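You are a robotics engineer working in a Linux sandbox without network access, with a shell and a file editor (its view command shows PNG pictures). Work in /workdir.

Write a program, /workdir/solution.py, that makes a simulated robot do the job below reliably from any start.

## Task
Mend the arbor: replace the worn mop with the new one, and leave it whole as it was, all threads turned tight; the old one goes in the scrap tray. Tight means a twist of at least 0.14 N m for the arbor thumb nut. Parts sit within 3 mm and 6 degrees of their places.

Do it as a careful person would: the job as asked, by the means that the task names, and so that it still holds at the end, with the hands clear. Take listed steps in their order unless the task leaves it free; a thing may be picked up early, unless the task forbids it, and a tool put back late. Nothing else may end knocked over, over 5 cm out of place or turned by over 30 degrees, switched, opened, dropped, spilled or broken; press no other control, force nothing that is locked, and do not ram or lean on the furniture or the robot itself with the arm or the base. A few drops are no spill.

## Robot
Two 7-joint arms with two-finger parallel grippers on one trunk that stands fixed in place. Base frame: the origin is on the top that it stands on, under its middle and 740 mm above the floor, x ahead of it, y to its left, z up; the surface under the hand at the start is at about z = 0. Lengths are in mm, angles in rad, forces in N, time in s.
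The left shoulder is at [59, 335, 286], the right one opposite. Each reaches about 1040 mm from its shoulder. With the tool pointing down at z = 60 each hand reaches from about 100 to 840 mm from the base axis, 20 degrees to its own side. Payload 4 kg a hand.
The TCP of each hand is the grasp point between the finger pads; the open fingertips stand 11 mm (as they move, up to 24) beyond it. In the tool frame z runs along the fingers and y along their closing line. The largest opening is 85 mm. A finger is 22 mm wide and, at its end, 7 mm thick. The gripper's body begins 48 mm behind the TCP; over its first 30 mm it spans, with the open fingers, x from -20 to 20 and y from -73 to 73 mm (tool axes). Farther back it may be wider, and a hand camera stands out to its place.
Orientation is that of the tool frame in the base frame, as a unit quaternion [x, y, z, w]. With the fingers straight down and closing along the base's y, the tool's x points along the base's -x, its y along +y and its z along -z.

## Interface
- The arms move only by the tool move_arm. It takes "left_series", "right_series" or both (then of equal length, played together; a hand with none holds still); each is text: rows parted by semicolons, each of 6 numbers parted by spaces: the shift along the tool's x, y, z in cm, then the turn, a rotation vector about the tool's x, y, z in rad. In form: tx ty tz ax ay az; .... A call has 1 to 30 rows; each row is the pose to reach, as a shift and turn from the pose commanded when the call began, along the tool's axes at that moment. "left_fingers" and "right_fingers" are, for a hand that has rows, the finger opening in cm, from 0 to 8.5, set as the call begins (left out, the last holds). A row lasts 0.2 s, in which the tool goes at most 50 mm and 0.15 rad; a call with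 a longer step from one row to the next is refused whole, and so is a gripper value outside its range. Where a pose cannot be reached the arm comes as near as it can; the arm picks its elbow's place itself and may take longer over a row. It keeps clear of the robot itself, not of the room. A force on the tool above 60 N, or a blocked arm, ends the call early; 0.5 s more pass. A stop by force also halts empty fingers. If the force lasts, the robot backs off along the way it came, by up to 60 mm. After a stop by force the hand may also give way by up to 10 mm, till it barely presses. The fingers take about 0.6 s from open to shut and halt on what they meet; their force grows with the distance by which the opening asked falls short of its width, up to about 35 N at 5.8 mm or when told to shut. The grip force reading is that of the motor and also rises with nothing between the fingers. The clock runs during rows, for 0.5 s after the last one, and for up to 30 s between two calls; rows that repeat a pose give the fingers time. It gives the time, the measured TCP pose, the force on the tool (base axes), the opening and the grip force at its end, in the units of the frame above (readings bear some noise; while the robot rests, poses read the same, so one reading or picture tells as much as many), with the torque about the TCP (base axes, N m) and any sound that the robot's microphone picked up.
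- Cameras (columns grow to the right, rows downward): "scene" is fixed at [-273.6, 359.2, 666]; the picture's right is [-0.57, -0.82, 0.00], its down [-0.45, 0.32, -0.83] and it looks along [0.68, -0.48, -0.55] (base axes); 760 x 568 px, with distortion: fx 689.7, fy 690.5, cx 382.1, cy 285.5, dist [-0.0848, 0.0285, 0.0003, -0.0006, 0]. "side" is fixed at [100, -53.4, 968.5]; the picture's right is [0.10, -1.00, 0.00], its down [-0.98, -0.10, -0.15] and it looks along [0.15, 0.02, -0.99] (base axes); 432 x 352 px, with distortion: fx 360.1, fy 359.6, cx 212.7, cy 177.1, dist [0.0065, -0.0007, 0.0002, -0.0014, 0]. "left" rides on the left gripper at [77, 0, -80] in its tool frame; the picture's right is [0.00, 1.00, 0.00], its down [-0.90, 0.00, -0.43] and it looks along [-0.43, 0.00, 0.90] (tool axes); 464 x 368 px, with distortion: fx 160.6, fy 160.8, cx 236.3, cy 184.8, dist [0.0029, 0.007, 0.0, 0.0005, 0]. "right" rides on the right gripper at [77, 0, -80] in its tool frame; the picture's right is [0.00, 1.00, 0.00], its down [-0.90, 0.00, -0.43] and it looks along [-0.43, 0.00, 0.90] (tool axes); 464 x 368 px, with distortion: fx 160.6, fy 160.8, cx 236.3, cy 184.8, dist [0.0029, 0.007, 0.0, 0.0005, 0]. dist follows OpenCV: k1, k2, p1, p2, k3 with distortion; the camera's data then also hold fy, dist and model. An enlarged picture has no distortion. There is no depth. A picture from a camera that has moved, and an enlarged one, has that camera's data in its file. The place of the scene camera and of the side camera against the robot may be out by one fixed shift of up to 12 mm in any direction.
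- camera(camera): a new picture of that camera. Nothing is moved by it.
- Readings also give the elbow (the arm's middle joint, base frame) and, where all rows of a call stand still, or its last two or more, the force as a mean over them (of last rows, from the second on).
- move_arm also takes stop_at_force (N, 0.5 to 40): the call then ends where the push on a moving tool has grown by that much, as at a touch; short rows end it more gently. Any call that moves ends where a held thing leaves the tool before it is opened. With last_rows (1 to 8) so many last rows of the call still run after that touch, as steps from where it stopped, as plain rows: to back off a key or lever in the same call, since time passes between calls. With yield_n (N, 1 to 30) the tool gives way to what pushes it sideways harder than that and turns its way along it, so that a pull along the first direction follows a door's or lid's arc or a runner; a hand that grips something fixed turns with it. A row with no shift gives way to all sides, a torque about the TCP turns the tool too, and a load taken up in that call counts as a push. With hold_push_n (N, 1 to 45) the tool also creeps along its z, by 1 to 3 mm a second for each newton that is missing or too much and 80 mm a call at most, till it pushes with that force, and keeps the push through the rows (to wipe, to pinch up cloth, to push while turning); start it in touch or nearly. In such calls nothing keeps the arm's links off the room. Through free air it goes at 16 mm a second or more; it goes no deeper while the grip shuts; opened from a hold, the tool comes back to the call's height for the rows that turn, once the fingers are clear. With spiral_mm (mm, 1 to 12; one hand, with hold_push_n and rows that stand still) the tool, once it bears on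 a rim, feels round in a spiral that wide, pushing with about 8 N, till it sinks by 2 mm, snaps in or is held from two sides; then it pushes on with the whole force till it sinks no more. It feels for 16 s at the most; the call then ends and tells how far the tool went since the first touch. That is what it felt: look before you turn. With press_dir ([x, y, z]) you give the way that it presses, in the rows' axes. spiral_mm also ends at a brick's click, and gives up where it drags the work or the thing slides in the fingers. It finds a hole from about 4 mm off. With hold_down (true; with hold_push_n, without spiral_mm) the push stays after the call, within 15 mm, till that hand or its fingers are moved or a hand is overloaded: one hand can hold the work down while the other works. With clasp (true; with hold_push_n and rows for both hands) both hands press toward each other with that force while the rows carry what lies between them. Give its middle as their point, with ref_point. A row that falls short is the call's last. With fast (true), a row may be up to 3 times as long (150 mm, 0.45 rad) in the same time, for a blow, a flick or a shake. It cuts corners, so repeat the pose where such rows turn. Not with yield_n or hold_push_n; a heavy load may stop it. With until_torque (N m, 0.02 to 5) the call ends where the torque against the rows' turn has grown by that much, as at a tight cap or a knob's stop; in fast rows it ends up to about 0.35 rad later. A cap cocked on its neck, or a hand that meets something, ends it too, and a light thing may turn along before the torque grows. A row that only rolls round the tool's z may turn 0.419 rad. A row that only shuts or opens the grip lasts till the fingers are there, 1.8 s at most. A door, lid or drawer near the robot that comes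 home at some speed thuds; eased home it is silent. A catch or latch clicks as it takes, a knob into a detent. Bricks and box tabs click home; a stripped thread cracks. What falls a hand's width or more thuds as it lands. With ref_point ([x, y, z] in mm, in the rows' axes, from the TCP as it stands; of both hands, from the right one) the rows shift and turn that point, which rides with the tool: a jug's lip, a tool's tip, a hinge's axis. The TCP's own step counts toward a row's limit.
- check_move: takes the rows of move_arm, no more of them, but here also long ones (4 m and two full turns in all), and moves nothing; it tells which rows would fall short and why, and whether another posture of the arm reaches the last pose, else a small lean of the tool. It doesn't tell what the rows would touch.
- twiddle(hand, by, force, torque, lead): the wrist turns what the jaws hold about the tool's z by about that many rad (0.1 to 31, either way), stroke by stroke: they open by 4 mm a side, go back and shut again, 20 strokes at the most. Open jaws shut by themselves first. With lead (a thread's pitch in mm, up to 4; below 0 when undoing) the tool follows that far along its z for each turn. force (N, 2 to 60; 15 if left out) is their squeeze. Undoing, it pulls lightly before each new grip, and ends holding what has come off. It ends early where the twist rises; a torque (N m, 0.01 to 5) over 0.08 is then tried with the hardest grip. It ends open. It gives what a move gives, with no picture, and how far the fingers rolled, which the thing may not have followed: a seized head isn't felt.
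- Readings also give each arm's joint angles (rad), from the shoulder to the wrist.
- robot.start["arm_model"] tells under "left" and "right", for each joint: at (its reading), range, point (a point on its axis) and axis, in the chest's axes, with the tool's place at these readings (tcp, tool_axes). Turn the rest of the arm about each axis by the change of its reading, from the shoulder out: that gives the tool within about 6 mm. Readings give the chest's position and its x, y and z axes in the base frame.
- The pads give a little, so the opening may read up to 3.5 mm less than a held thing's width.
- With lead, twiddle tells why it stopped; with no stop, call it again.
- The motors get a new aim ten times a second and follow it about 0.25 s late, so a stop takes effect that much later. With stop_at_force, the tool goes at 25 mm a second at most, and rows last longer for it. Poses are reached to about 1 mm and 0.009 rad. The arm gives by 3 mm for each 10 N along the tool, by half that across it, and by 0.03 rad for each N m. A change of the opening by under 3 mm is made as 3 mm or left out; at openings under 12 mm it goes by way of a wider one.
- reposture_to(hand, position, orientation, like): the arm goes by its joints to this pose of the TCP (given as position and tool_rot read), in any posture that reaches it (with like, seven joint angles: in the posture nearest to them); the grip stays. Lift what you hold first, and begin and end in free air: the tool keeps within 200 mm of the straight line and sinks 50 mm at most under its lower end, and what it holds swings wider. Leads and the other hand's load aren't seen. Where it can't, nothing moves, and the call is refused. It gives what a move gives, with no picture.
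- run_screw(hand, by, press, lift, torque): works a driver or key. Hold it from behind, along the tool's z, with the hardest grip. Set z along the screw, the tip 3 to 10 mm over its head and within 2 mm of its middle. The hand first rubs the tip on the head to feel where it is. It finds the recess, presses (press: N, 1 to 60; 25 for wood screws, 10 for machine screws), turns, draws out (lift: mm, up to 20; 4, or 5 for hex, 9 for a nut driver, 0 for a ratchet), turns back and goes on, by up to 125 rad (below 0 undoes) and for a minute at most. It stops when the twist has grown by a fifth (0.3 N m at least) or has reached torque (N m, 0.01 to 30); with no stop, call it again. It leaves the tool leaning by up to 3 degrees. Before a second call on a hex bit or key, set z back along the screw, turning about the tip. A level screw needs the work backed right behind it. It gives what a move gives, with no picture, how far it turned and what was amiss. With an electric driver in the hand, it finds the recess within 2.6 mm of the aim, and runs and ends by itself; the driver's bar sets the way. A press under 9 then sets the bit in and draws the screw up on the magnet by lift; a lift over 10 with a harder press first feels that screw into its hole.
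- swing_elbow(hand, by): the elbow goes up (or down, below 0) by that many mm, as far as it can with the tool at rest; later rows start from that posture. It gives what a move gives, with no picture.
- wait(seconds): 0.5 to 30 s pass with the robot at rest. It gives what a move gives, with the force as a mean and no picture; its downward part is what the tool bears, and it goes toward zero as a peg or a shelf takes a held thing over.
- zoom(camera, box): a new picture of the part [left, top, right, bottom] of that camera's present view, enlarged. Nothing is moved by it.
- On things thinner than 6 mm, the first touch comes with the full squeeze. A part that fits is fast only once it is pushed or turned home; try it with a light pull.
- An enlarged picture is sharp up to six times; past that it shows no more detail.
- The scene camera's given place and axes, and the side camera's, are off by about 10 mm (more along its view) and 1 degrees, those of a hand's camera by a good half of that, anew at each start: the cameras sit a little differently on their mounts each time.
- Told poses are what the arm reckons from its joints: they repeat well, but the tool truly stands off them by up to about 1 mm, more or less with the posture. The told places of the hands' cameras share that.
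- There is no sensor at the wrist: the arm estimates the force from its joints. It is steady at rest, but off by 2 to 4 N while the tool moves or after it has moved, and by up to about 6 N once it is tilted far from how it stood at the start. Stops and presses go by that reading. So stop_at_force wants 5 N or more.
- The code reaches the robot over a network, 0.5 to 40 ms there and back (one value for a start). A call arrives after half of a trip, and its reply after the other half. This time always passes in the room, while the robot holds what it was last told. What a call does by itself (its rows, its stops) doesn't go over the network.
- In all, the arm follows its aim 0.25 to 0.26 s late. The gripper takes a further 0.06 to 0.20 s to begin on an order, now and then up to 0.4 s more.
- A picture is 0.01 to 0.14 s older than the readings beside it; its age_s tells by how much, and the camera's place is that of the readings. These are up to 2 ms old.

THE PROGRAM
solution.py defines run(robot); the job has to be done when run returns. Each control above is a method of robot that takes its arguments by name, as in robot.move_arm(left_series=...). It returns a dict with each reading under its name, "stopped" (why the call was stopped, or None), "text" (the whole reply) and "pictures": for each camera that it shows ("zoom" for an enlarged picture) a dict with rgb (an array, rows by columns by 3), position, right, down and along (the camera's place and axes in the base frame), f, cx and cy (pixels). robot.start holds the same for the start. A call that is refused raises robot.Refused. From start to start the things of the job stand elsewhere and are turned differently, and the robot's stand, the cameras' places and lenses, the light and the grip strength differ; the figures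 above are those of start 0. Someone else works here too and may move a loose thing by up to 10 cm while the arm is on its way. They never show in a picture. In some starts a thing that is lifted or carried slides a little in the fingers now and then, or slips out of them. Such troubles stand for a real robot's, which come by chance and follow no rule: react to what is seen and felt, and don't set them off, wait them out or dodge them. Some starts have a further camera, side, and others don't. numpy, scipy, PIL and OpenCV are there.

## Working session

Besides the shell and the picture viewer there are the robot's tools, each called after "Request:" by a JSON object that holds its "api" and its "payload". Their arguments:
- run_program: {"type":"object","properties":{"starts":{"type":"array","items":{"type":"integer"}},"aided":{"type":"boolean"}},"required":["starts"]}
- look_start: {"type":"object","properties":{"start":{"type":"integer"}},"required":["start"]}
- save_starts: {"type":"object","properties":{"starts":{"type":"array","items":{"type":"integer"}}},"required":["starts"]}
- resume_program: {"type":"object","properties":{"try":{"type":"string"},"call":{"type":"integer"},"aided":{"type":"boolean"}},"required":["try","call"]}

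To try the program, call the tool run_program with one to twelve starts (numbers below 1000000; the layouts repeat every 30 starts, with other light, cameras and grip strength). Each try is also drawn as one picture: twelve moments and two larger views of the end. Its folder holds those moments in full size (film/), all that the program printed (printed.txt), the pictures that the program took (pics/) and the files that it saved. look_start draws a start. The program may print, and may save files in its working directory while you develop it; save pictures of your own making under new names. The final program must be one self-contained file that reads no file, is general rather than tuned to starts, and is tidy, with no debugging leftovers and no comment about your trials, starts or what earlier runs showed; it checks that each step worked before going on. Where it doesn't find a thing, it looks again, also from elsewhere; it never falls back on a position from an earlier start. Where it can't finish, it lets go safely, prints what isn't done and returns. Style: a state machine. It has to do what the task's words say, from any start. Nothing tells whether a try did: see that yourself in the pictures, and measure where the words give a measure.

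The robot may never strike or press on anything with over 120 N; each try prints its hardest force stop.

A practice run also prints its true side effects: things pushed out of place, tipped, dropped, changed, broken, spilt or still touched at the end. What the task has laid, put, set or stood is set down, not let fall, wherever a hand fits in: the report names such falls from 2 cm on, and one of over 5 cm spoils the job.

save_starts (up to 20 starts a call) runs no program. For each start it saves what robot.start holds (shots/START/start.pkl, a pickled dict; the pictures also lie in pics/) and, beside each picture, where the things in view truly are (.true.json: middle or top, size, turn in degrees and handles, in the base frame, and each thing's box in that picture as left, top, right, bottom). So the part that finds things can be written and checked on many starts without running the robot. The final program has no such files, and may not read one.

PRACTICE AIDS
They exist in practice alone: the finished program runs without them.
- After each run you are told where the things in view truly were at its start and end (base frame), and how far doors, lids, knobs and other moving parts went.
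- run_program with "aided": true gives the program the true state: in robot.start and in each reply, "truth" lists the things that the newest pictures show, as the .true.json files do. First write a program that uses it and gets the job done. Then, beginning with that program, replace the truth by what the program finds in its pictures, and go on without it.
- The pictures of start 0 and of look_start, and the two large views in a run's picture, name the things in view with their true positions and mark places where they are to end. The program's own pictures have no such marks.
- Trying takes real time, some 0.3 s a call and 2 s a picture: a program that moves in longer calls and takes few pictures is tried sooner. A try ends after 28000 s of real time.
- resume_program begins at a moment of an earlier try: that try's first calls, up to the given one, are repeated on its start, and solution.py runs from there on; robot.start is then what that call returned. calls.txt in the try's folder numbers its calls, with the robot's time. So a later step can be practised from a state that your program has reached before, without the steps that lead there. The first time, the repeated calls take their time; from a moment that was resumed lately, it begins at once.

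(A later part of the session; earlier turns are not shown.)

```bash
cd /workdir; cat > summ.py <<'E'
import json,pickle,glob,numpy as np
for s in range(30):
    th={}
    for f in glob.glob(f'shots/{s}/pics/*.true.json'):
        for t in json.load(open(f))['things']: th[t['name']]=t
    d=pickle.load(open(f'shots/{s}/start.pkl','rb'))
    print('==',s,d['left_position'],d['right_position'],list(d['pictures'])[3:], d['pictures']['scene']['position'])
    st=[]
    for n,t in th.items():
        c=t.get('centre',t.get('top'))
        a=th['polishing arbor']['centre']
        if c and c[:2]==a[:2] and n!='polishing arbor':
            st.append((t['foot_top_z'],n,t['size'][0]));continue
        if n in('scrap',):continue
        print('   ',n,c,t.get('size'),t.get('yaw'),t.get('tilt'), '' if 'size' in t else t)
    print('    ',sorted(st))
E
python3 summ.py | sed 's/\.0//g'
```

```text
== 0 [428, 167.8, 293.9] [417.9, -190.5, 364.9] ['side'] [-273.6  359.2  666. ]
    polishing arbor [203, 10, 70] [110, 110, 140] -67 0 
    new mop [380, 181, 13] [56, 56, 14] 161 14 
    arbor leaflet [589, 73, 133] [420, 193, 265] -82 0 
    mop peg board [283, 264, 10] [270, 156, 19] -88 0 
    scrap tray [319, -165, 14] [130, 120, 28] -95 0 
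     [([66, 78], 'felt wheel', 50), ([90, 104], 'worn mop', 56), ([104, 112], 'arbor flange', 32), ([112, 128], 'arbor collar', 20), ([129, 143], 'arbor thumb nut', 30)]
== 1 [423.1, 180.4, 351.2] [363.1, -100.9, 389] ['side'] [144.5 608.1 607.3]
    polishing arbor [329, 33, 70] [110, 110, 140] -110 0 
    new mop [348, 184, 7] [56, 56, 14] 29 0 
    arbor leaflet [546, -17, 133] [420, 193, 265] -96 0 
    scrap tray [264, -138, 14] [130, 120, 28] -103 0 
    mop peg board [235, 274, 10] [270, 156, 19] -86 0 
     [([66, 78], 'felt wheel', 50), ([90, 104], 'worn mop', 56), ([104, 112], 'arbor flange', 32), ([112, 128], 'arbor collar', 20), ([129, 143], 'arbor thumb nut', 30)]
== 2 [456.4, 56.3, 373.2] [430.6, -331.5, 297.2] ['side'] [-105.2  356.9  755.4]
    polishing arbor [199, -67, 70] [110, 110, 140] -73 0 
    new mop [349, 147, 16] [56, 56, 14] 134 20 
    scrap tray [316, -221, 14] [130, 120, 28] -89 0 
    arbor leaflet [598, -41, 133] [420, 193, 265] -86 0 
    mop peg board [266, 163, 10] [270, 156, 19] -89 0 
    stamping block [650, -570, 15] [100, 100, 29] -82 0 
     [([66, 78], 'felt wheel', 50), ([90, 104], 'worn mop', 56), ([104, 112], 'arbor flange', 32), ([112, 128], 'arbor collar', 20), ([129, 143], 'arbor thumb nut', 30)]
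== 3 [349.5, 299.7, 380.2] [375.2, -28.2, 326] ['side'] [-423.4  757.5  844.1]
    polishing arbor [178, 76, 70] [110, 110, 140] -104 0 
    new mop [248, 250, 17] [56, 56, 14] 50 0 
    arbor leaflet [533, 51, 133] [420, 193, 265] -88 0 
    scrap tray [261, -92, 14] [130, 120, 28] -82 0 
    mop peg board [240, 310, 10] [270, 156, 19] -90 0 
     [([66, 78], 'felt wheel', 50), ([90, 104], 'worn mop', 56), ([104, 112], 'arbor flange', 32), ([112, 128], 'arbor collar', 20), ([129, 143], 'arbor thumb nut', 30)]
== 4 [516.4, 434.9, 303.7] [374.7, -30.9, 323] ['side'] [-205.3 -320.2  792. ]
    polishing arbor [220, 61, 70] [110, 110, 140] -91 0 
    new mop [298, 247, 17] [56, 56, 14] 78 0 
    arbor leaflet [533, 63, 133] [420, 193, 265] -101 0 
    scrap tray [267, -143, 14] [130, 120, 28] -99 0 
    copper wire spool [625, 675, 24] [54, 54, 48] 90 0 
    duster [268, 600, 23] None None None {'name': 'duster', 'centre': [268, 600, 23], 'corners': [[223, 671, 7], [219, 519, 1], [289, 510, 27], [290, 688, 28]], 'top_z': 78, 'own_corners': [[304, 623, 1], [247, 682, 1], [290, 688, 28], [219, 519, 1]], 'lies_open': 0.18, 'box': [274, -9, 396, 34]}
    mop peg board [240, 310, 10] [270, 156, 19] -90 0 
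    brass wire spool [610, 760, 24] [54, 54, 48] 90 0 
     [([66, 78], 'felt wheel', 50), ([90, 104], 'worn mop', 56), ([104, 112], 'arbor flange', 32), ([112, 128], 'arbor collar', 20), ([129, 143], 'arbor thumb nut', 30)]
== 5 [391.2, 241.8, 352.5] [446, -111.8, 305.9] ['side'] [-254.1 -464.3 1080.5]
    polishing arbor [264, 17, 70] [110, 110, 140] -78 0 
    new mop [423, 179, 7] [56, 56, 14] 38 0 
    arbor leaflet [612, 56, 133] [420, 193, 265] -91 0 
    scrap tray [310, -150, 14] [130, 120, 28] -90 0 
    mop peg board [241, 297, 10] [270, 156, 19] -100 0 
     [([66, 78], 'felt wheel', 50), ([90, 104], 'worn mop', 56), ([104, 112], 'arbor flange', 32), ([112, 128], 'arbor collar', 20), ([129, 143], 'arbor thumb nut', 30)]
== 6 [422.8, 180.6, 345.5] [412.9, -202.5, 355.7] ['side'] [418.2 601.3 662. ]
    polishing arbor [246, -4, 70] [110, 110, 140] -94 0 
    new mop [335, 183, 12] [56, 56, 14] 96 11 
    arbor leaflet [572, -88, 133] [420, 193, 265] -90 0 
    scrap tray [265, -163, 14] [130, 120, 28] -86 0 
    mop peg board [232, 233, 10] [270, 156, 19] -89 0 
     [([66, 78], 'felt wheel', 50), ([90, 104], 'worn mop', 56), ([104, 112], 'arbor flange', 32), ([112, 128], 'arbor collar', 20), ([129, 143], 'arbor thumb nut', 30)]
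== 7 [396.6, 232.7, 360.7] [430.8, -160.2, 354] ['side'] [-129.6 -481.3  753. ]
    polishing arbor [208, 18, 70] [110, 110, 140] -58 0 
    new mop [330, 189, 13] [56, 56, 14] 138 13 
    arbor leaflet [541, 129, 133] [420, 193, 265] -96 0 
    scrap tray [270, -175, 14] [130, 120, 28] -92 0 
    mop peg board [227, 282, 10] [270, 156, 19] -87 0 
     [([66, 78], 'felt wheel', 50), ([90, 104], 'worn mop', 56), ([104, 112], 'arbor flange', 32), ([112, 128], 'arbor collar', 20), ([129, 143], 'arbor thumb nut', 30)]
== 8 [368, 78.1, 390.4] [444.6, -312.1, 339.6] ['side'] [188.5 577.  595.5]
    polishing arbor [367, -90, 70] [110, 110, 140] -58 0 
    new mop [347, 138, 17] [56, 56, 14] 13 0 
    scrap tray [317, -270, 14] [130, 120, 28] -87 0 
    arbor leaflet [605, -19, 133] [420, 193, 265] -94 0 
    mop peg board [278, 176, 10] [270, 156, 19] -89 0 
     [([66, 78], 'felt wheel', 50), ([90, 104], 'worn mop', 56), ([104, 112], 'arbor flange', 32), ([112, 128], 'arbor collar', 20), ([129, 143], 'arbor thumb nut', 30)]
== 9 [369.4, 72.2, 371.1] [380.2, -260, 389.5] ['side'] [-316.3  339.2  569.4]
    polishing arbor [228, -32, 70] [110, 110, 140] -105 0 
    new mop [340, 169, 13] [56, 56, 14] -73 12 
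    arbor leaflet [538, -28, 133] [420, 193, 265] -80 0 
    scrap tray [264, -214, 14] [130, 120, 28] -96 0 
    mop peg board [240, 210, 10] [270, 156, 19] -90 0 
     [([66, 78], 'felt wheel', 50), ([90, 104], 'worn mop', 56), ([104, 112], 'arbor flange', 32), ([112, 128], 'arbor collar', 20), ([129, 143], 'arbor thumb nut', 30)]
== 10 [356.9, 119.9, 365.8] [430.7, -160.3, 323.2] ['side'] [ 334.3 -620.9  655.1]
    polishing arbor [362, -22, 70] [110, 110, 140] -121 0 
    new mop [304, 196, 17] [56, 56, 14] 61 0 
    arbor leaflet [572, -28, 133] [420, 193, 265] -92 0 
    scrap tray [319, -194, 14] [130, 120, 28] -96 0 
    mop peg board [281, 232, 10] [270, 156, 19] -98 0 
     [([66, 78], 'felt wheel', 50), ([78, 90], 'brass spacer', 22), ([90, 104], 'worn mop', 56), ([104, 112], 'arbor flange', 32), ([112, 128], 'arbor collar', 20), ([129, 143], 'arbor thumb nut', 30)]
== 11 [428, 168.6, 330.4] [426.7, -171.5, 304.3] ['side'] [   2.7 1101.8  364.3]
    polishing arbor [316, -27, 70] [110, 110, 140] -79 0 
    new mop [301, 250, 17] [56, 56, 14] -124 0 
    arbor leaflet [517, -126, 133] [420, 193, 265] -96 0 
    scrap tray [262, -248, 14] [130, 120, 28] -95 0 
    mop peg board [229, 238, 10] [270, 156, 19] -81 0 
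     [([66, 78], 'felt wheel', 50), ([78, 90], 'brass spacer', 22), ([90, 104], 'worn mop', 56), ([104, 112], 'arbor flange', 32), ([112, 128], 'arbor collar', 20), ([129, 143], 'arbor thumb nut', 30)]
== 12 [451.9, 88.7, 317.2] [403.3, -220.3, 386.1] ['side'] [223.3 614.1 648.4]
    polishing arbor [196, -45, 70] [110, 110, 140] -102 0 
    new mop [253, 209, 17] [56, 56, 14] -80 0 
    arbor leaflet [524, -152, 133] [420, 193, 265] -104 0 
    mop peg board [241, 225, 10] [270, 156, 19] -81 0 
    scrap tray [263, -210, 14] [130, 120, 28] -73 0 
     [([66, 78], 'felt wheel', 50), ([90, 104], 'worn mop', 56), ([104, 112], 'arbor flange', 32), ([112, 128], 'arbor collar', 20), ([129, 143], 'arbor thumb nut', 30)]
== 13 [449.3, 100.3, 318.4] [422.7, -342.9, 339.9] ['side'] [-162.1  365.8  716.9]
    polishing arbor [233, -59, 70] [110, 110, 140] -91 0 
    new mop [353, 116, 17] [56, 56, 14] 50 0 
    arbor leaflet [575, -155, 133] [420, 193, 265] -82 0 
    mop peg board [289, 173, 10] [270, 156, 19] -91 0 
    scrap tray [315, -206, 14] [130, 120, 28] -98 0 
     [([66, 78], 'felt wheel', 50), ([90, 104], 'worn mop', 56), ([104, 112], 'arbor flange', 32), ([112, 128], 'arbor collar', 20), ([129, 143], 'arbor thumb nut', 30)]
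== 14 [423, 180.4, 299.8] [494.7, -225.7, 316.9] ['side'] [-57.9 324.6 809.3]
    polishing arbor [287, -32, 70] [110, 110, 140] -63 0 
    new mop [342, 183, 12] [56, 56, 14] -137 12 
    arbor leaflet [556, 24, 133] [420, 193, 265] -90 0 
    mop peg board [241, 229, 10] [270, 156, 19] -90 0 
    scrap tray [268, -186, 14] [130, 120, 28] -89 0 
    stamping block [600, -520, 15] [100, 100, 29] -82 0 
     [([66, 78], 'felt wheel', 50), ([90, 104], 'worn mop', 56), ([104, 112], 'arbor flange', 32), ([112, 128], 'arbor collar', 20), ([129, 143], 'arbor thumb nut', 30)]
== 15 [357.6, 116.2, 368.3] [407.5, -214.2, 381.5] ['side'] [311.1 642.8 672.6]
    polishing arbor [178, -46, 70] [110, 110, 140] -74 0 
    new mop [361, 248, 17] [56, 56, 14] 87 0 
    scrap tray [313, -236, 14] [130, 120, 28] -75 0 
    arbor leaflet [594, -44, 133] [420, 193, 265] -94 0 
    mop peg board [292, 239, 10] [270, 156, 19] -84 0 
     [([66, 78], 'felt wheel', 50), ([90, 104], 'worn mop', 56), ([104, 112], 'arbor flange', 32), ([112, 128], 'arbor collar', 20), ([129, 143], 'arbor thumb nut', 30)]
== 16 [357.2, 290, 385.5] [369.5, -71.6, 371.3] ['side'] [-175.5 -298.7  750.2]
    polishing arbor [214, 66, 70] [110, 110, 140] -116 0 
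    new mop [255, 242, 17] [56, 56, 14] 89 0 
    arbor leaflet [560, 80, 133] [420, 193, 265] -91 0 
    scrap tray [260, -100, 14] [130, 120, 28] -90 0 
    mop peg board [240, 310, 10] [270, 156, 19] -90 0 
     [([66, 78], 'felt wheel', 50), ([90, 104], 'worn mop', 56), ([104, 112], 'arbor flange', 32), ([112, 128], 'arbor collar', 20), ([129, 143], 'arbor thumb nut', 30)]
== 17 [493.4, 440.4, 290] [376.1, 8, 385.7] ['side'] [ 443.8 1293.   370. ]
    polishing arbor [192, 78, 70] [110, 110, 140] -123 0 
    new mop [299, 331, 17] [56, 56, 14] -114 0 
    duster [318, 599, 23] None None None {'name': 'duster', 'centre': [318, 599, 23], 'corners': [[273, 671, 7], [269, 519, 1], [339, 510, 27], [340, 688, 28]], 'top_z': 78, 'own_corners': [[354, 623, 1], [297, 682, 1], [340, 688, 28], [269, 519, 1]], 'lies_open': 0.18, 'box': [274, -8, 395, 79]}
    mop peg board [290, 328, 10] [270, 156, 19] -111 0 
    arbor leaflet [591, 77, 133] [420, 193, 265] -84 0 
    scrap tray [315, -89, 14] [130, 120, 28] -96 0 
    copper wire spool [675, 675, 24] [54, 54, 48] 90 0 
    brass wire spool [660, 760, 24] [54, 54, 48] 90 0 
     [([66, 78], 'felt wheel', 50), ([78, 90], 'brass spacer', 22), ([90, 104], 'worn mop', 56), ([104, 112], 'arbor flange', 32), ([112, 128], 'arbor collar', 20), ([129, 143], 'arbor thumb nut', 30)]
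== 18 [423.1, 180.9, 320] [435.8, -145.5, 316.9] ['side'] [ 189.2 -637.3  597.6]
    polishing arbor [374, 40, 70] [110, 110, 140] -96 0 
    new mop [306, 219, 17] [56, 56, 14] 35 0 
    arbor leaflet [589, 46, 133] [420, 193, 265] -82 0 
    scrap tray [315, -172, 14] [130, 120, 28] -108 0 
    mop peg board [290, 260, 10] [270, 156, 19] -90 0 
     [([66, 78], 'felt wheel', 50), ([90, 104], 'worn mop', 56), ([104, 112], 'arbor flange', 32), ([112, 128], 'arbor collar', 20), ([129, 143], 'arbor thumb nut', 30)]
== 19 [423.1, 181.4, 375.5] [438.5, -138.3, 305.6] ['side'] [-89.1 325.3 753.9]
    polishing arbor [299, 29, 70] [110, 110, 140] -78 0 
    new mop [420, 169, 7] [56, 56, 14] -21 0 
    arbor leaflet [592, 32, 133] [420, 193, 265] -86 0 
    scrap tray [319, -157, 14] [130, 120, 28] -67 0 
    mop peg board [232, 287, 10] [270, 156, 19] -100 0 
     [([66, 78], 'felt wheel', 50), ([90, 104], 'worn mop', 56), ([104, 112], 'arbor flange', 32), ([112, 128], 'arbor collar', 20), ([129, 143], 'arbor thumb nut', 30)]
== 20 [434.9, 150.8, 356] [408.6, -211.1, 366.9] ['side'] [ 104.7 -650.7  579.5]
    polishing arbor [242, 0, 70] [110, 110, 140] -104 0 
    new mop [367, 204, 15] [56, 56, 14] -116 18 
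    arbor leaflet [568, 21, 133] [420, 193, 265] -76 0 
    scrap tray [315, -184, 14] [130, 120, 28] -95 0 
    mop peg board [287, 306, 10] [270, 156, 19] -92 0 
     [([66, 78], 'felt wheel', 50), ([90, 104], 'worn mop', 56), ([104, 112], 'arbor flange', 32), ([112, 128], 'arbor collar', 20), ([129, 143], 'arbor thumb nut', 30)]
== 21 [418.6, 346.4, 327.9] [369, -74.5, 386.3] ['side'] [ 10.4 485.9 792.4]
    polishing arbor [347, 73, 70] [110, 110, 140] -143 0 
    new mop [416, 265, 7] [56, 56, 14] -173 0 
    mop peg board [279, 339, 10] [270, 156, 19] -93 0 
    scrap tray [312, -137, 14] [130, 120, 28] -101 0 
    duster [318, 599, 23] None None None {'name': 'duster', 'centre': [318, 599, 23], 'corners': [[273, 671, 7], [269, 519, 1], [339, 510, 27], [340, 688, 28]], 'top_z': 78, 'own_corners': [[354, 623, 1], [297, 682, 1], [340, 688, 28], [269, 519, 1]], 'lies_open': 0.18, 'box': [304, 58, 396, 122]}
    arbor leaflet [623, 75, 133] [420, 193, 265] -90 0 
     [([66, 78], 'felt wheel', 50), ([90, 104], 'worn mop', 56), ([104, 112], 'arbor flange', 32), ([112, 128], 'arbor collar', 20), ([129, 143], 'arbor thumb nut', 30)]
== 22 [408.8, 209.4, 339.6] [353.8, -127.3, 384.7] ['side'] [278.7 558.3 763.6]
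    polishing arbor [246, 17, 70] [110, 110, 140] -107 0 
    new mop [393, 242, 7] [56, 56, 14] -179 0 
    mop peg board [268, 264, 10] [270, 156, 19] -70 0 
    scrap tray [318, -151, 14] [130, 120, 28] -109 0 
    arbor leaflet [615, -1, 133] [420, 193, 265] -88 0 
     [([66, 78], 'felt wheel', 50), ([90, 104], 'worn mop', 56), ([104, 112], 'arbor flange', 32), ([112, 128], 'arbor collar', 20), ([129, 143], 'arbor thumb nut', 30)]
== 23 [413.9, 200, 332.5] [430.2, -161.3, 362.4] ['side'] [109.9 600.7 663.1]
    polishing arbor [263, 10, 70] [110, 110, 140] -110 0 
    new mop [410, 220, 7] [56, 56, 14] 54 0 
    arbor leaflet [605, 38, 133] [420, 193, 265] -87 0 
    scrap tray [313, -178, 14] [130, 120, 28] -71 0 
    mop peg board [235, 292, 10] [270, 156, 19] -80 0 
     [([66, 78], 'felt wheel', 50), ([90, 104], 'worn mop', 56), ([104, 112], 'arbor flange', 32), ([112, 128], 'arbor collar', 20), ([129, 143], 'arbor thumb nut', 30)]
== 24 [412.4, 472.5, 330.4] [374.1, 42.4, 337.4] ['side'] [289.9 784.2 743.7]
    polishing arbor [171, 115, 70] [110, 110, 140] -63 0 
    new mop [247, 331, 17] [56, 56, 14] 117 0 
    arbor leaflet [571, 69, 133] [420, 193, 265] -89 0 
    scrap tray [262, -76, 14] [130, 120, 28] -89 0 
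    duster [268, 649, 23] None None None {'name': 'duster', 'centre': [268, 649, 23], 'corners': [[223, 721, 7], [219, 569, 1], [289, 560, 27], [290, 738, 28]], 'top_z': 78, 'own_corners': [[304, 673, 1], [247, 732, 1], [290, 738, 28], [219, 569, 1]], 'lies_open': 0.18, 'box': [270, 27, 365, 100]}
    mop peg board [240, 360, 10] [270, 156, 19] -90 0 
     [([66, 78], 'felt wheel', 50), ([90, 104], 'worn mop', 56), ([104, 112], 'arbor flange', 32), ([112, 128], 'arbor collar', 20), ([129, 143], 'arbor thumb nut', 30)]
== 25 [430.9, 160, 322] [440.2, -133, 339.6] ['side'] [-203.2 -455.7  671. ]
    polishing arbor [240, -4, 70] [110, 110, 140] -87 0 
    new mop [372, 199, 14] [56, 56, 14] -178 16 
    arbor leaflet [600, 110, 133] [420, 193, 265] -90 0 
    scrap tray [310, -150, 14] [130, 120, 28] -90 0 
    mop peg board [283, 283, 10] [270, 156, 19] -90 0 
     [([66, 78], 'felt wheel', 50), ([90, 104], 'worn mop', 56), ([104, 112], 'arbor flange', 32), ([112, 128], 'arbor collar', 20), ([129, 143], 'arbor thumb nut', 30)]
== 26 [448.4, 105.9, 293.8] [390.8, -243.1, 378] ['side'] [-101.8 -368.9  786.4]
    polishing arbor [330, -33, 70] [110, 110, 140] -105 0 
    new mop [331, 187, 14] [56, 56, 14] 89 15 
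    arbor leaflet [574, 11, 133] [420, 193, 265] -90 0 
    mop peg board [240, 210, 10] [270, 156, 19] -90 0 
    scrap tray [260, -197, 14] [130, 120, 28] -98 0 
     [([66, 78], 'felt wheel', 50), ([90, 104], 'worn mop', 56), ([104, 112], 'arbor flange', 32), ([112, 128], 'arbor collar', 20), ([129, 143], 'arbor thumb nut', 30)]
== 27 [457.4, 51.8, 391.7] [407.7, -360.4, 293.3] ['side'] [ -65.3 -457.5  779.2]
    polishing arbor [269, -83, 70] [110, 110, 140] -49 0 
    new mop [347, 141, 17] [56, 56, 14] 42 0 
    scrap tray [313, -259, 14] [130, 120, 28] -88 0 
    arbor leaflet [600, -69, 133] [420, 193, 265] -90 0 
    stamping block [650, -570, 15] [100, 100, 29] -82 0 
    mop peg board [271, 181, 10] [270, 156, 19] -88 0 
     [([66, 78], 'felt wheel', 50), ([90, 104], 'worn mop', 56), ([104, 112], 'arbor flange', 32), ([112, 128], 'arbor collar', 20), ([129, 143], 'arbor thumb nut', 30)]
== 28 [403.3, 221.4, 352.5] [494.1, -226, 300.4] ['side'] [ -36.4 -412.9  744.9]
    polishing arbor [327, 9, 70] [110, 110, 140] -116 0 
    new mop [405, 210, 7] [56, 56, 14] -122 0 
    arbor leaflet [577, -46, 133] [420, 193, 265] -88 0 
    scrap tray [315, -169, 14] [130, 120, 28] -90 0 
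    mop peg board [270, 270, 10] [270, 156, 19] -77 0 
    stamping block [650, -470, 15] [100, 100, 29] -82 0 
     [([66, 78], 'felt wheel', 50), ([90, 104], 'worn mop', 56), ([104, 112], 'arbor flange', 32), ([112, 128], 'arbor collar', 20), ([129, 143], 'arbor thumb nut', 30)]
== 29 [462.1, 285.6, 295.3] [435.8, -148.5, 355.1] ['side'] [  95.2 -610.2  605.7]
    polishing arbor [371, 31, 70] [110, 110, 140] -117 0 
    new mop [350, 210, 17] [56, 56, 14] 44 0 
    arbor leaflet [603, -36, 133] [420, 193, 265] -89 0 
    mop peg board [274, 268, 10] [270, 156, 19] -85 0 
    scrap tray [314, -189, 14] [130, 120, 28] -89 0 
    duster [318, 550, 23] None None None {'name': 'duster', 'centre': [318, 550, 23], 'corners': [[273, 621, 7], [269, 469, 1], [339, 460, 27], [340, 638, 28]], 'top_z': 78, 'own_corners': [[354, 573, 1], [297, 632, 1], [340, 638, 28], [269, 469, 1]], 'lies_open': 0.18, 'box': [324, 5, 447, 96]}
     [([66, 78], 'felt wheel', 50), ([90, 104], 'worn mop', 56), ([104, 112], 'arbor flange', 32), ([112, 128], 'arbor collar', 20), ([129, 143], 'arbor thumb nut', 30)]
```

```bash
cd /workdir; cat > mont.py <<'E'
import pickle,numpy as np,cv2,sys
def load(s): return pickle.load(open(f'shots/{s}/start.pkl','rb'))
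def grid(ims,nc):
    h=max(i.shape[0] for i in ims);w=max(i.shape[1] for i in ims)
    nr=(len(ims)+nc-1)//nc
    o=np.zeros((nr*h,nc*w,3),np.uint8)
    for k,i in enumerate(ims):
        r,c=divmod(k,nc);o[r*h:r*h+i.shape[0],c*w:c*w+i.shape[1]]=i
    return o
def save(n,im): cv2.imwrite(n,im[:,:,::-1])
if __name__=='__main__':
    for nm,rg in (('a',range(0,15)),('b',range(15,30))):
        ims=[]
        for s in rg:
            im=cv2.resize(load(s)['pictures']['scene']['rgb'],None,fx=.65,fy=.65,interpolation=cv2.INTER_AREA).copy()
            cv2.putText(im,str(s),(5,25),0,.8,(255,255,0),2);ims.append(im)
        save(f'pics/scene_{nm}.png',grid(ims,4))
        ims=[]
        for s in rg:
            im=load(s)['pictures']['left']['rgb'].copy()
            cv2.putText(im,str(s),(5,25),0,.8,(255,255,0),2);ims.append(im)
        save(f'pics/left_{nm}.png',grid(ims,4))
E
python3 mont.py
```

```text
(no output)
```

View /workdir/pics/scene_a.png

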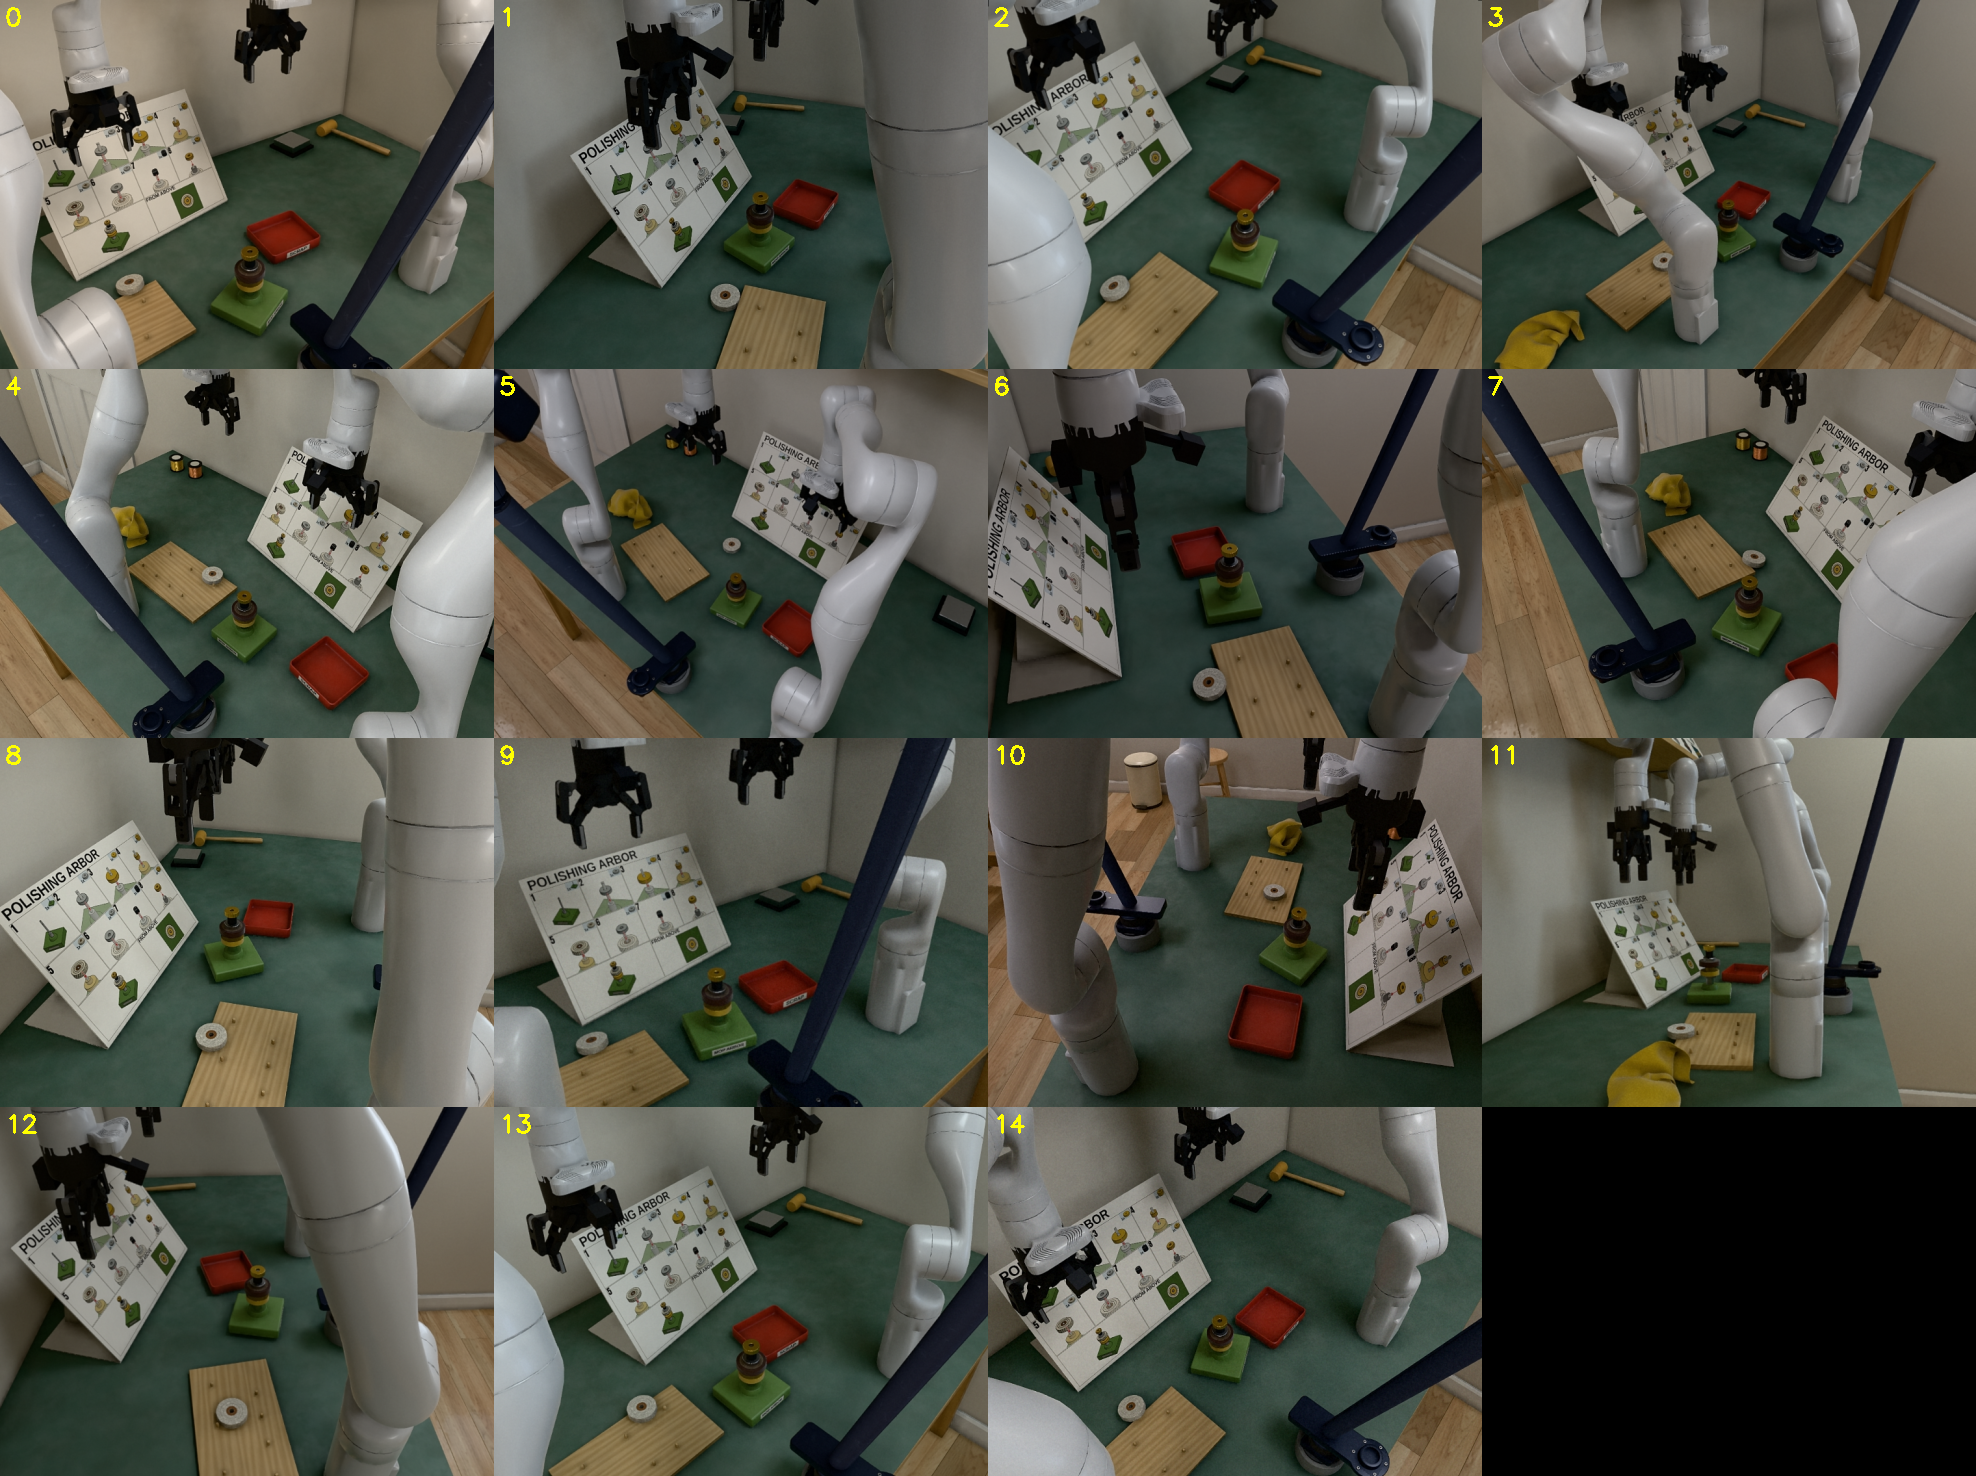

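View /workdir/pics/left_b.png

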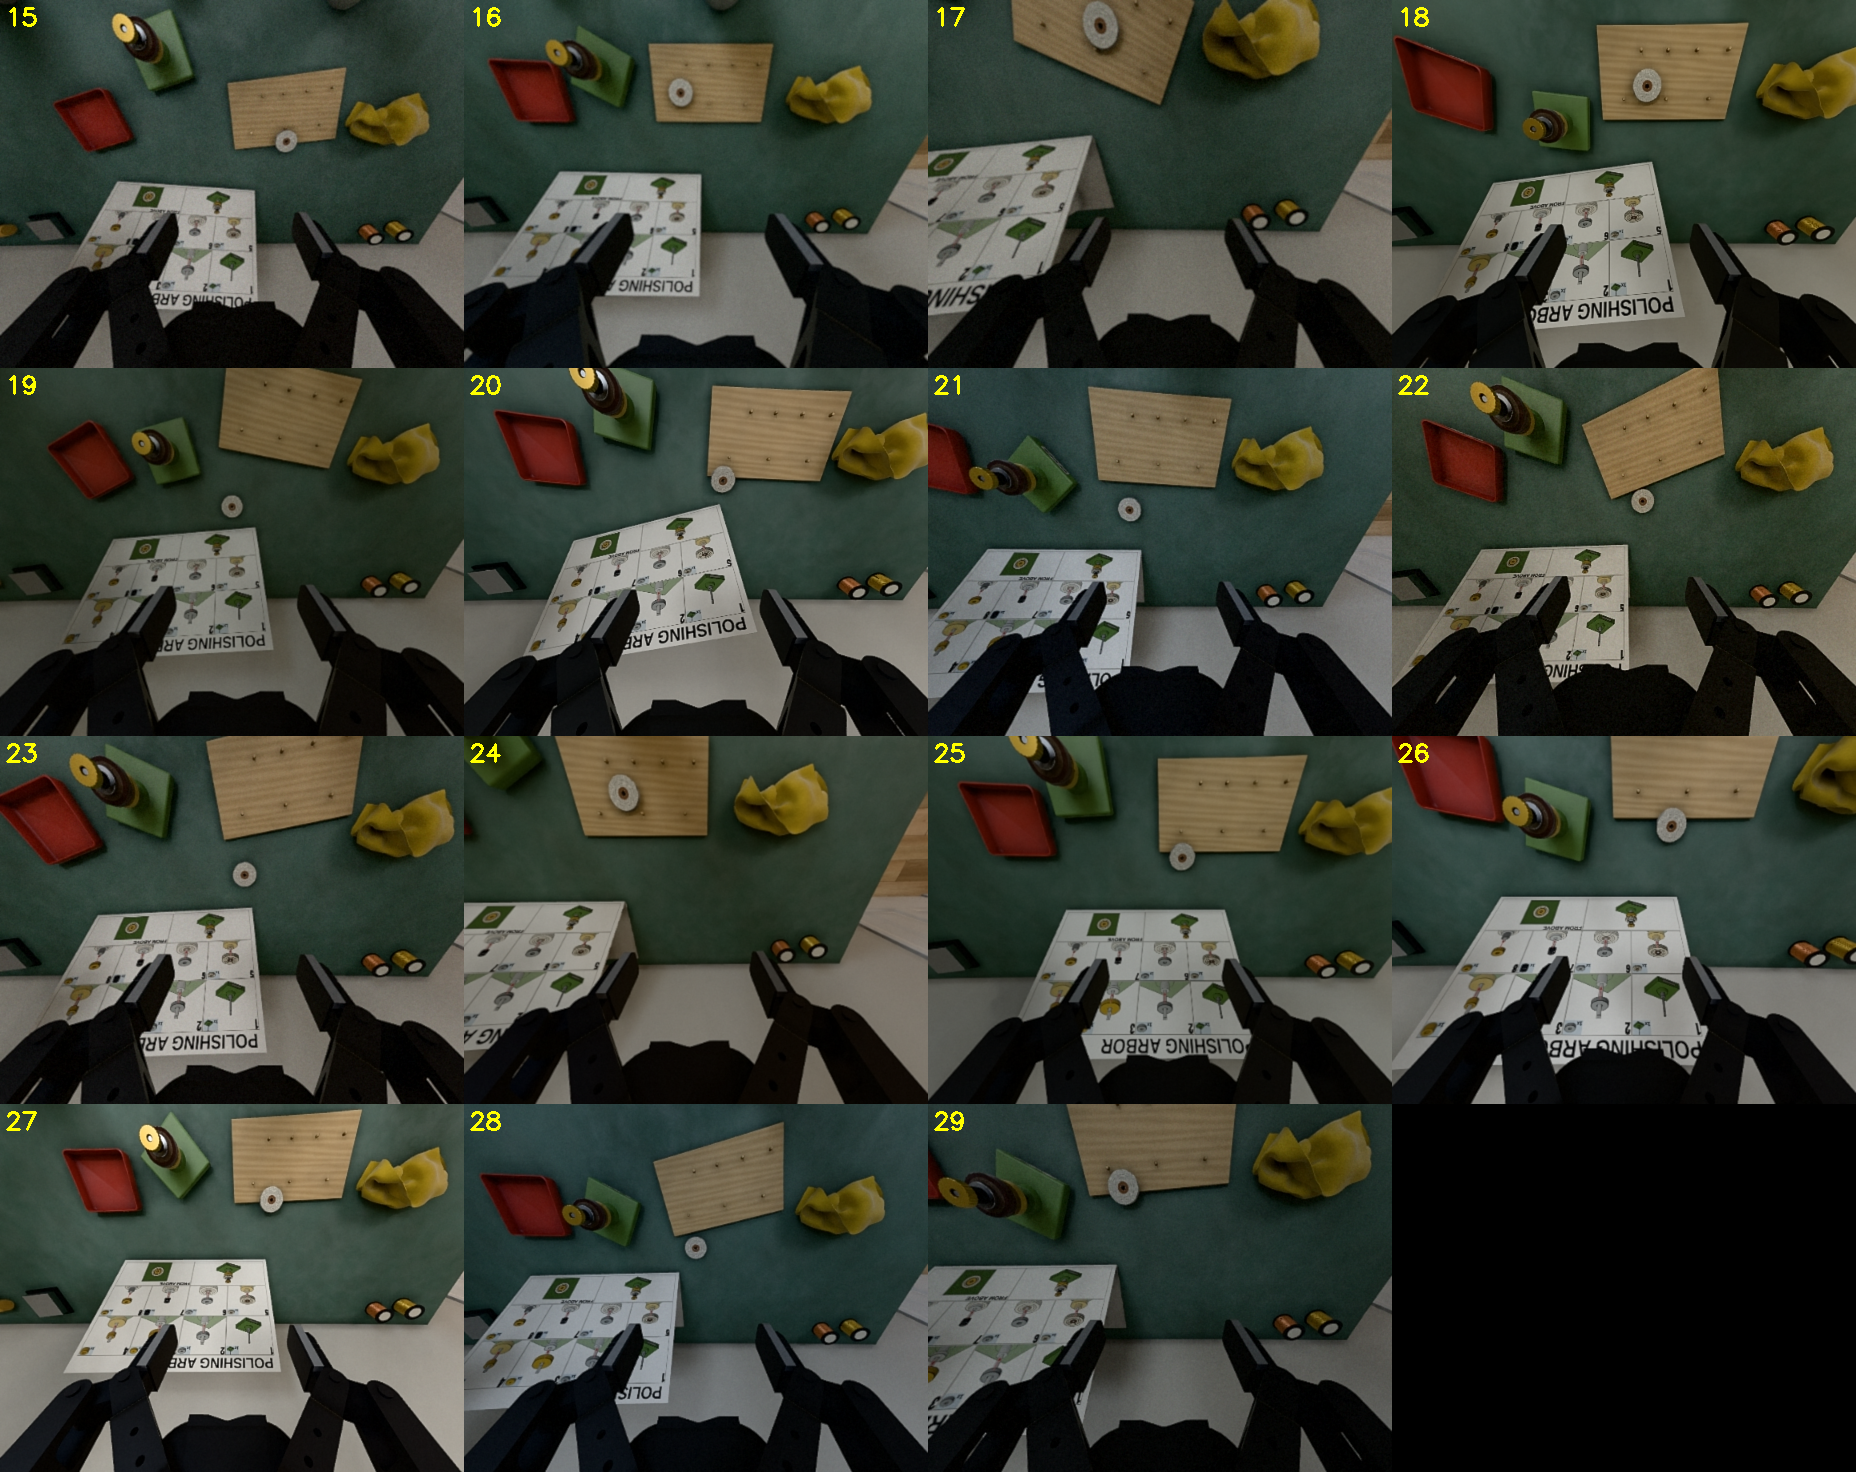

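```bash
cd /workdir; cat > solution.py <<'E'
import numpy as np, cv2
from scipy.spatial.transform import Rotation as R
def proj(p,X):
    d=np.array(X,float)-p['position']
    z=d@p['along']
    return np.array([p['cx']+p['f']*(d@p['right'])/z,p['cy']+p['f']*(d@p['down'])/z])
def run(robot):
    s=robot.start
    T={t['name']:t for t in s['truth']}
    print(s['truth'])
    p=s['pictures']['scene']
    for n,h in (('arbor leaflet',150),('polishing arbor',70),('worn mop',40),('new mop',35),('mop peg board',90)):
        u=proj(p,T[n]['centre'])
        r=robot.zoom(camera='scene',box=[int(max(0,u[0]-h)),int(max(0,u[1]-h)),int(u[0]+h),int(min(567,u[1]+h))])
        print(r['text']); print({k:(v if k!='rgb' else v.shape) for k,v in r['pictures']['zoom'].items()})
    r=robot.move_arm(left_series='0 0 -1 0 0 0')
    print(r.keys(),r['text'],r['pictures'].keys())
    print(robot.check_move(left_series='10 -20 0 0 0 0;10 -20 0 0 0 3;10 -20 0 0 0 6'))
    print([a for a in dir(robot)])
E
```

```text
(no output)
```

Request:
{"api": "run_program", "payload": {"starts": [9], "aided": true}}

```text
start 9: the program ran to its end; ended at 1 s after 7 calls; force stops 0; side effects: none; picture: runs/003_start9/film.png
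truly, at the start (base frame, mm): polishing arbor middle [228.0, -32.0, 70.0], turned -105.0 degrees; felt wheel middle [228.0, -32.0, 72.0], turned -105.0 degrees; new mop middle [340.0, 169.0, 13.0], turned -73.0 degrees; arbor flange middle [228.0, -32.0, 108.0], turned -105.0 degrees; arbor collar middle [228.0, -32.0, 120.0], turned -105.0 degrees; arbor thumb nut middle [228.0, -32.0, 136.0], turned -105.0 degrees; worn mop middle [228.0, -32.0, 97.0], turned -105.0 degrees; scrap top [264.0, -214.0, 4.0], turned -96.0 degrees; arbor leaflet middle [538.0, -28.0, 133.0], turned -80.0 degrees; scrap tray middle [264.0, -214.0, 14.0], turned -96.0 degrees; mop peg board middle [240.0, 210.0, 10.0], turned -90.0 degrees
truly, at the end (base frame, mm): polishing arbor middle [228.0, -32.0, 70.0], turned -105.0 degrees; felt wheel middle [228.0, -32.0, 72.0], turned -105.0 degrees; new mop middle [340.0, 169.0, 13.0], turned -73.0 degrees; arbor flange middle [228.0, -32.0, 108.0], turned -105.0 degrees; arbor collar middle [228.0, -32.0, 120.0], turned -105.0 degrees; arbor thumb nut middle [228.0, -32.0, 136.0], turned -105.0 degrees; worn mop middle [228.0, -32.0, 97.0], turned -105.0 degrees; scrap top [264.0, -214.0, 4.0], turned -96.0 degrees; arbor leaflet middle [538.0, -28.0, 133.0], turned -80.0 degrees; scrap tray middle [264.0, -214.0, 14.0], turned -96.0 degrees; mop peg board middle [240.0, 210.0, 10.0], turned -90.0 degrees
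ol's z of: [0.698, -5.585]
chest position: [-0.1, -0.2, 285.8]
chest axes: [[1.0, 0.0, 0.0], [0.0, 1.0, 0.0], [0.0, 0.0, 1.0]] dict_keys([])
{'stopped': None, 'text': 'left hand would fall short: row 2, 3 (row 2: joint 6, 7 at its end (1 is at the shoulder); short by 1.0 mm and 1.274 rad; another posture of the arm reaches the last pose)', 'left hand would fall short': 'row 2, 3 (row 2: joint 6, 7 at its end (1 is at the shoulder); short by 1.0 mm and 1.274 rad; another posture of the arm reaches the last pose)', 'truth': [{'name': 'polishing arbor', 'centre': [228.0, -32.0, 70.0], 'size': [110.0, 110.0, 140.0], 'yaw': -105.0, 'tilt': 0, 'foot_top_z': [0.0, 140.0]}, {'name': 'felt wheel', 'centre': [228.0, -32.0, 72.0], 'size': [50.0, 50.0, 12.0], 'yaw': -105.0, 'tilt': 0, 'foot_top_z': [66.0, 78.0]}, {'name': 'new mop', 'centre': [340.0, 169.0, 13.0], 'size': [56.0, 56.0, 14.0], 'yaw': -73.0, 'tilt': 12, 'foot_top_z': [-2.0, 27.0]}, {'name': 'arbor flange', 'centre': [228.0, -32.0, 108.0], 'size': [32.0, 32.0, 8.0], 'yaw': -105.0, 'tilt': 0, 'foot_top_z': [104.0, 112.0]}, {'name': 'arbor collar', 'centre': [228.0, -32.0, 120.0], 'size': [20.0, 20.0, 16.0], 'yaw': -105.0, 'tilt': 0, 'foot_top_z': [112.0, 128.0]}, {'name': 'arbor thumb nut', 'centre': [228.0, -32.0, 136.0], 'size': [30.0, 30.0, 14.0], 'yaw': -105.0, 'tilt': 0, 'foot_top_z': [129.0, 143.0]}, {'name': 'worn mop', 'centre': [228.0, -32.0, 97.0], 'size': [56.0, 56.0, 14.0], 'yaw': -105.0, 'tilt': 0, 'foot_top_z': [90.0, 104.0]}, {'name': 'scrap', 'top': [264.0, -214.0, 4.0], 'size': [124.0, 114.0], 'yaw': -96.0}, {'name': 'arbor leaflet', 'centre': [538.0, -28.0, 133.0], 'size': [420.0, 193.0, 265.0], 'yaw': -80.0, 'tilt': 0, 'foot_top_z': [0.0, 265.0]}, {'name': 'scrap tray', 'centre': [264.0, -214.0, 14.0],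 'size': [130.0, 120.0, 28.0], 'yaw': -96.0, 'tilt': 0, 'foot_top_z': [0.0, 28.0]}, {'name': 'mop peg board', 'centre': [240.0, 210.0, 10.0], 'size': [270.0, 156.0, 19.0], 'yaw': -90.0, 'tilt': 0, 'foot_top_z': [0.0, 19.0]}], 'pictures': {}}
['Refused', '__class__', '__delattr__', '__dict__', '__dir__', '__doc__', '__eq__', '__firstlineno__', '__format__', '__ge__', '__getattr__', '__getattribute__', '__getstate__', '__gt__', '__hash__', '__init__', '__init_subclass__', '__le__', '__lt__', '__module__', '__ne__', '__new__', '__reduce__', '__reduce_ex__', '__repr__', '__setattr__', '__sizeof__', '__static_attributes__', '__str__', '__subclasshook__', '__weakref__', '_answer', '_n', 'start']
```

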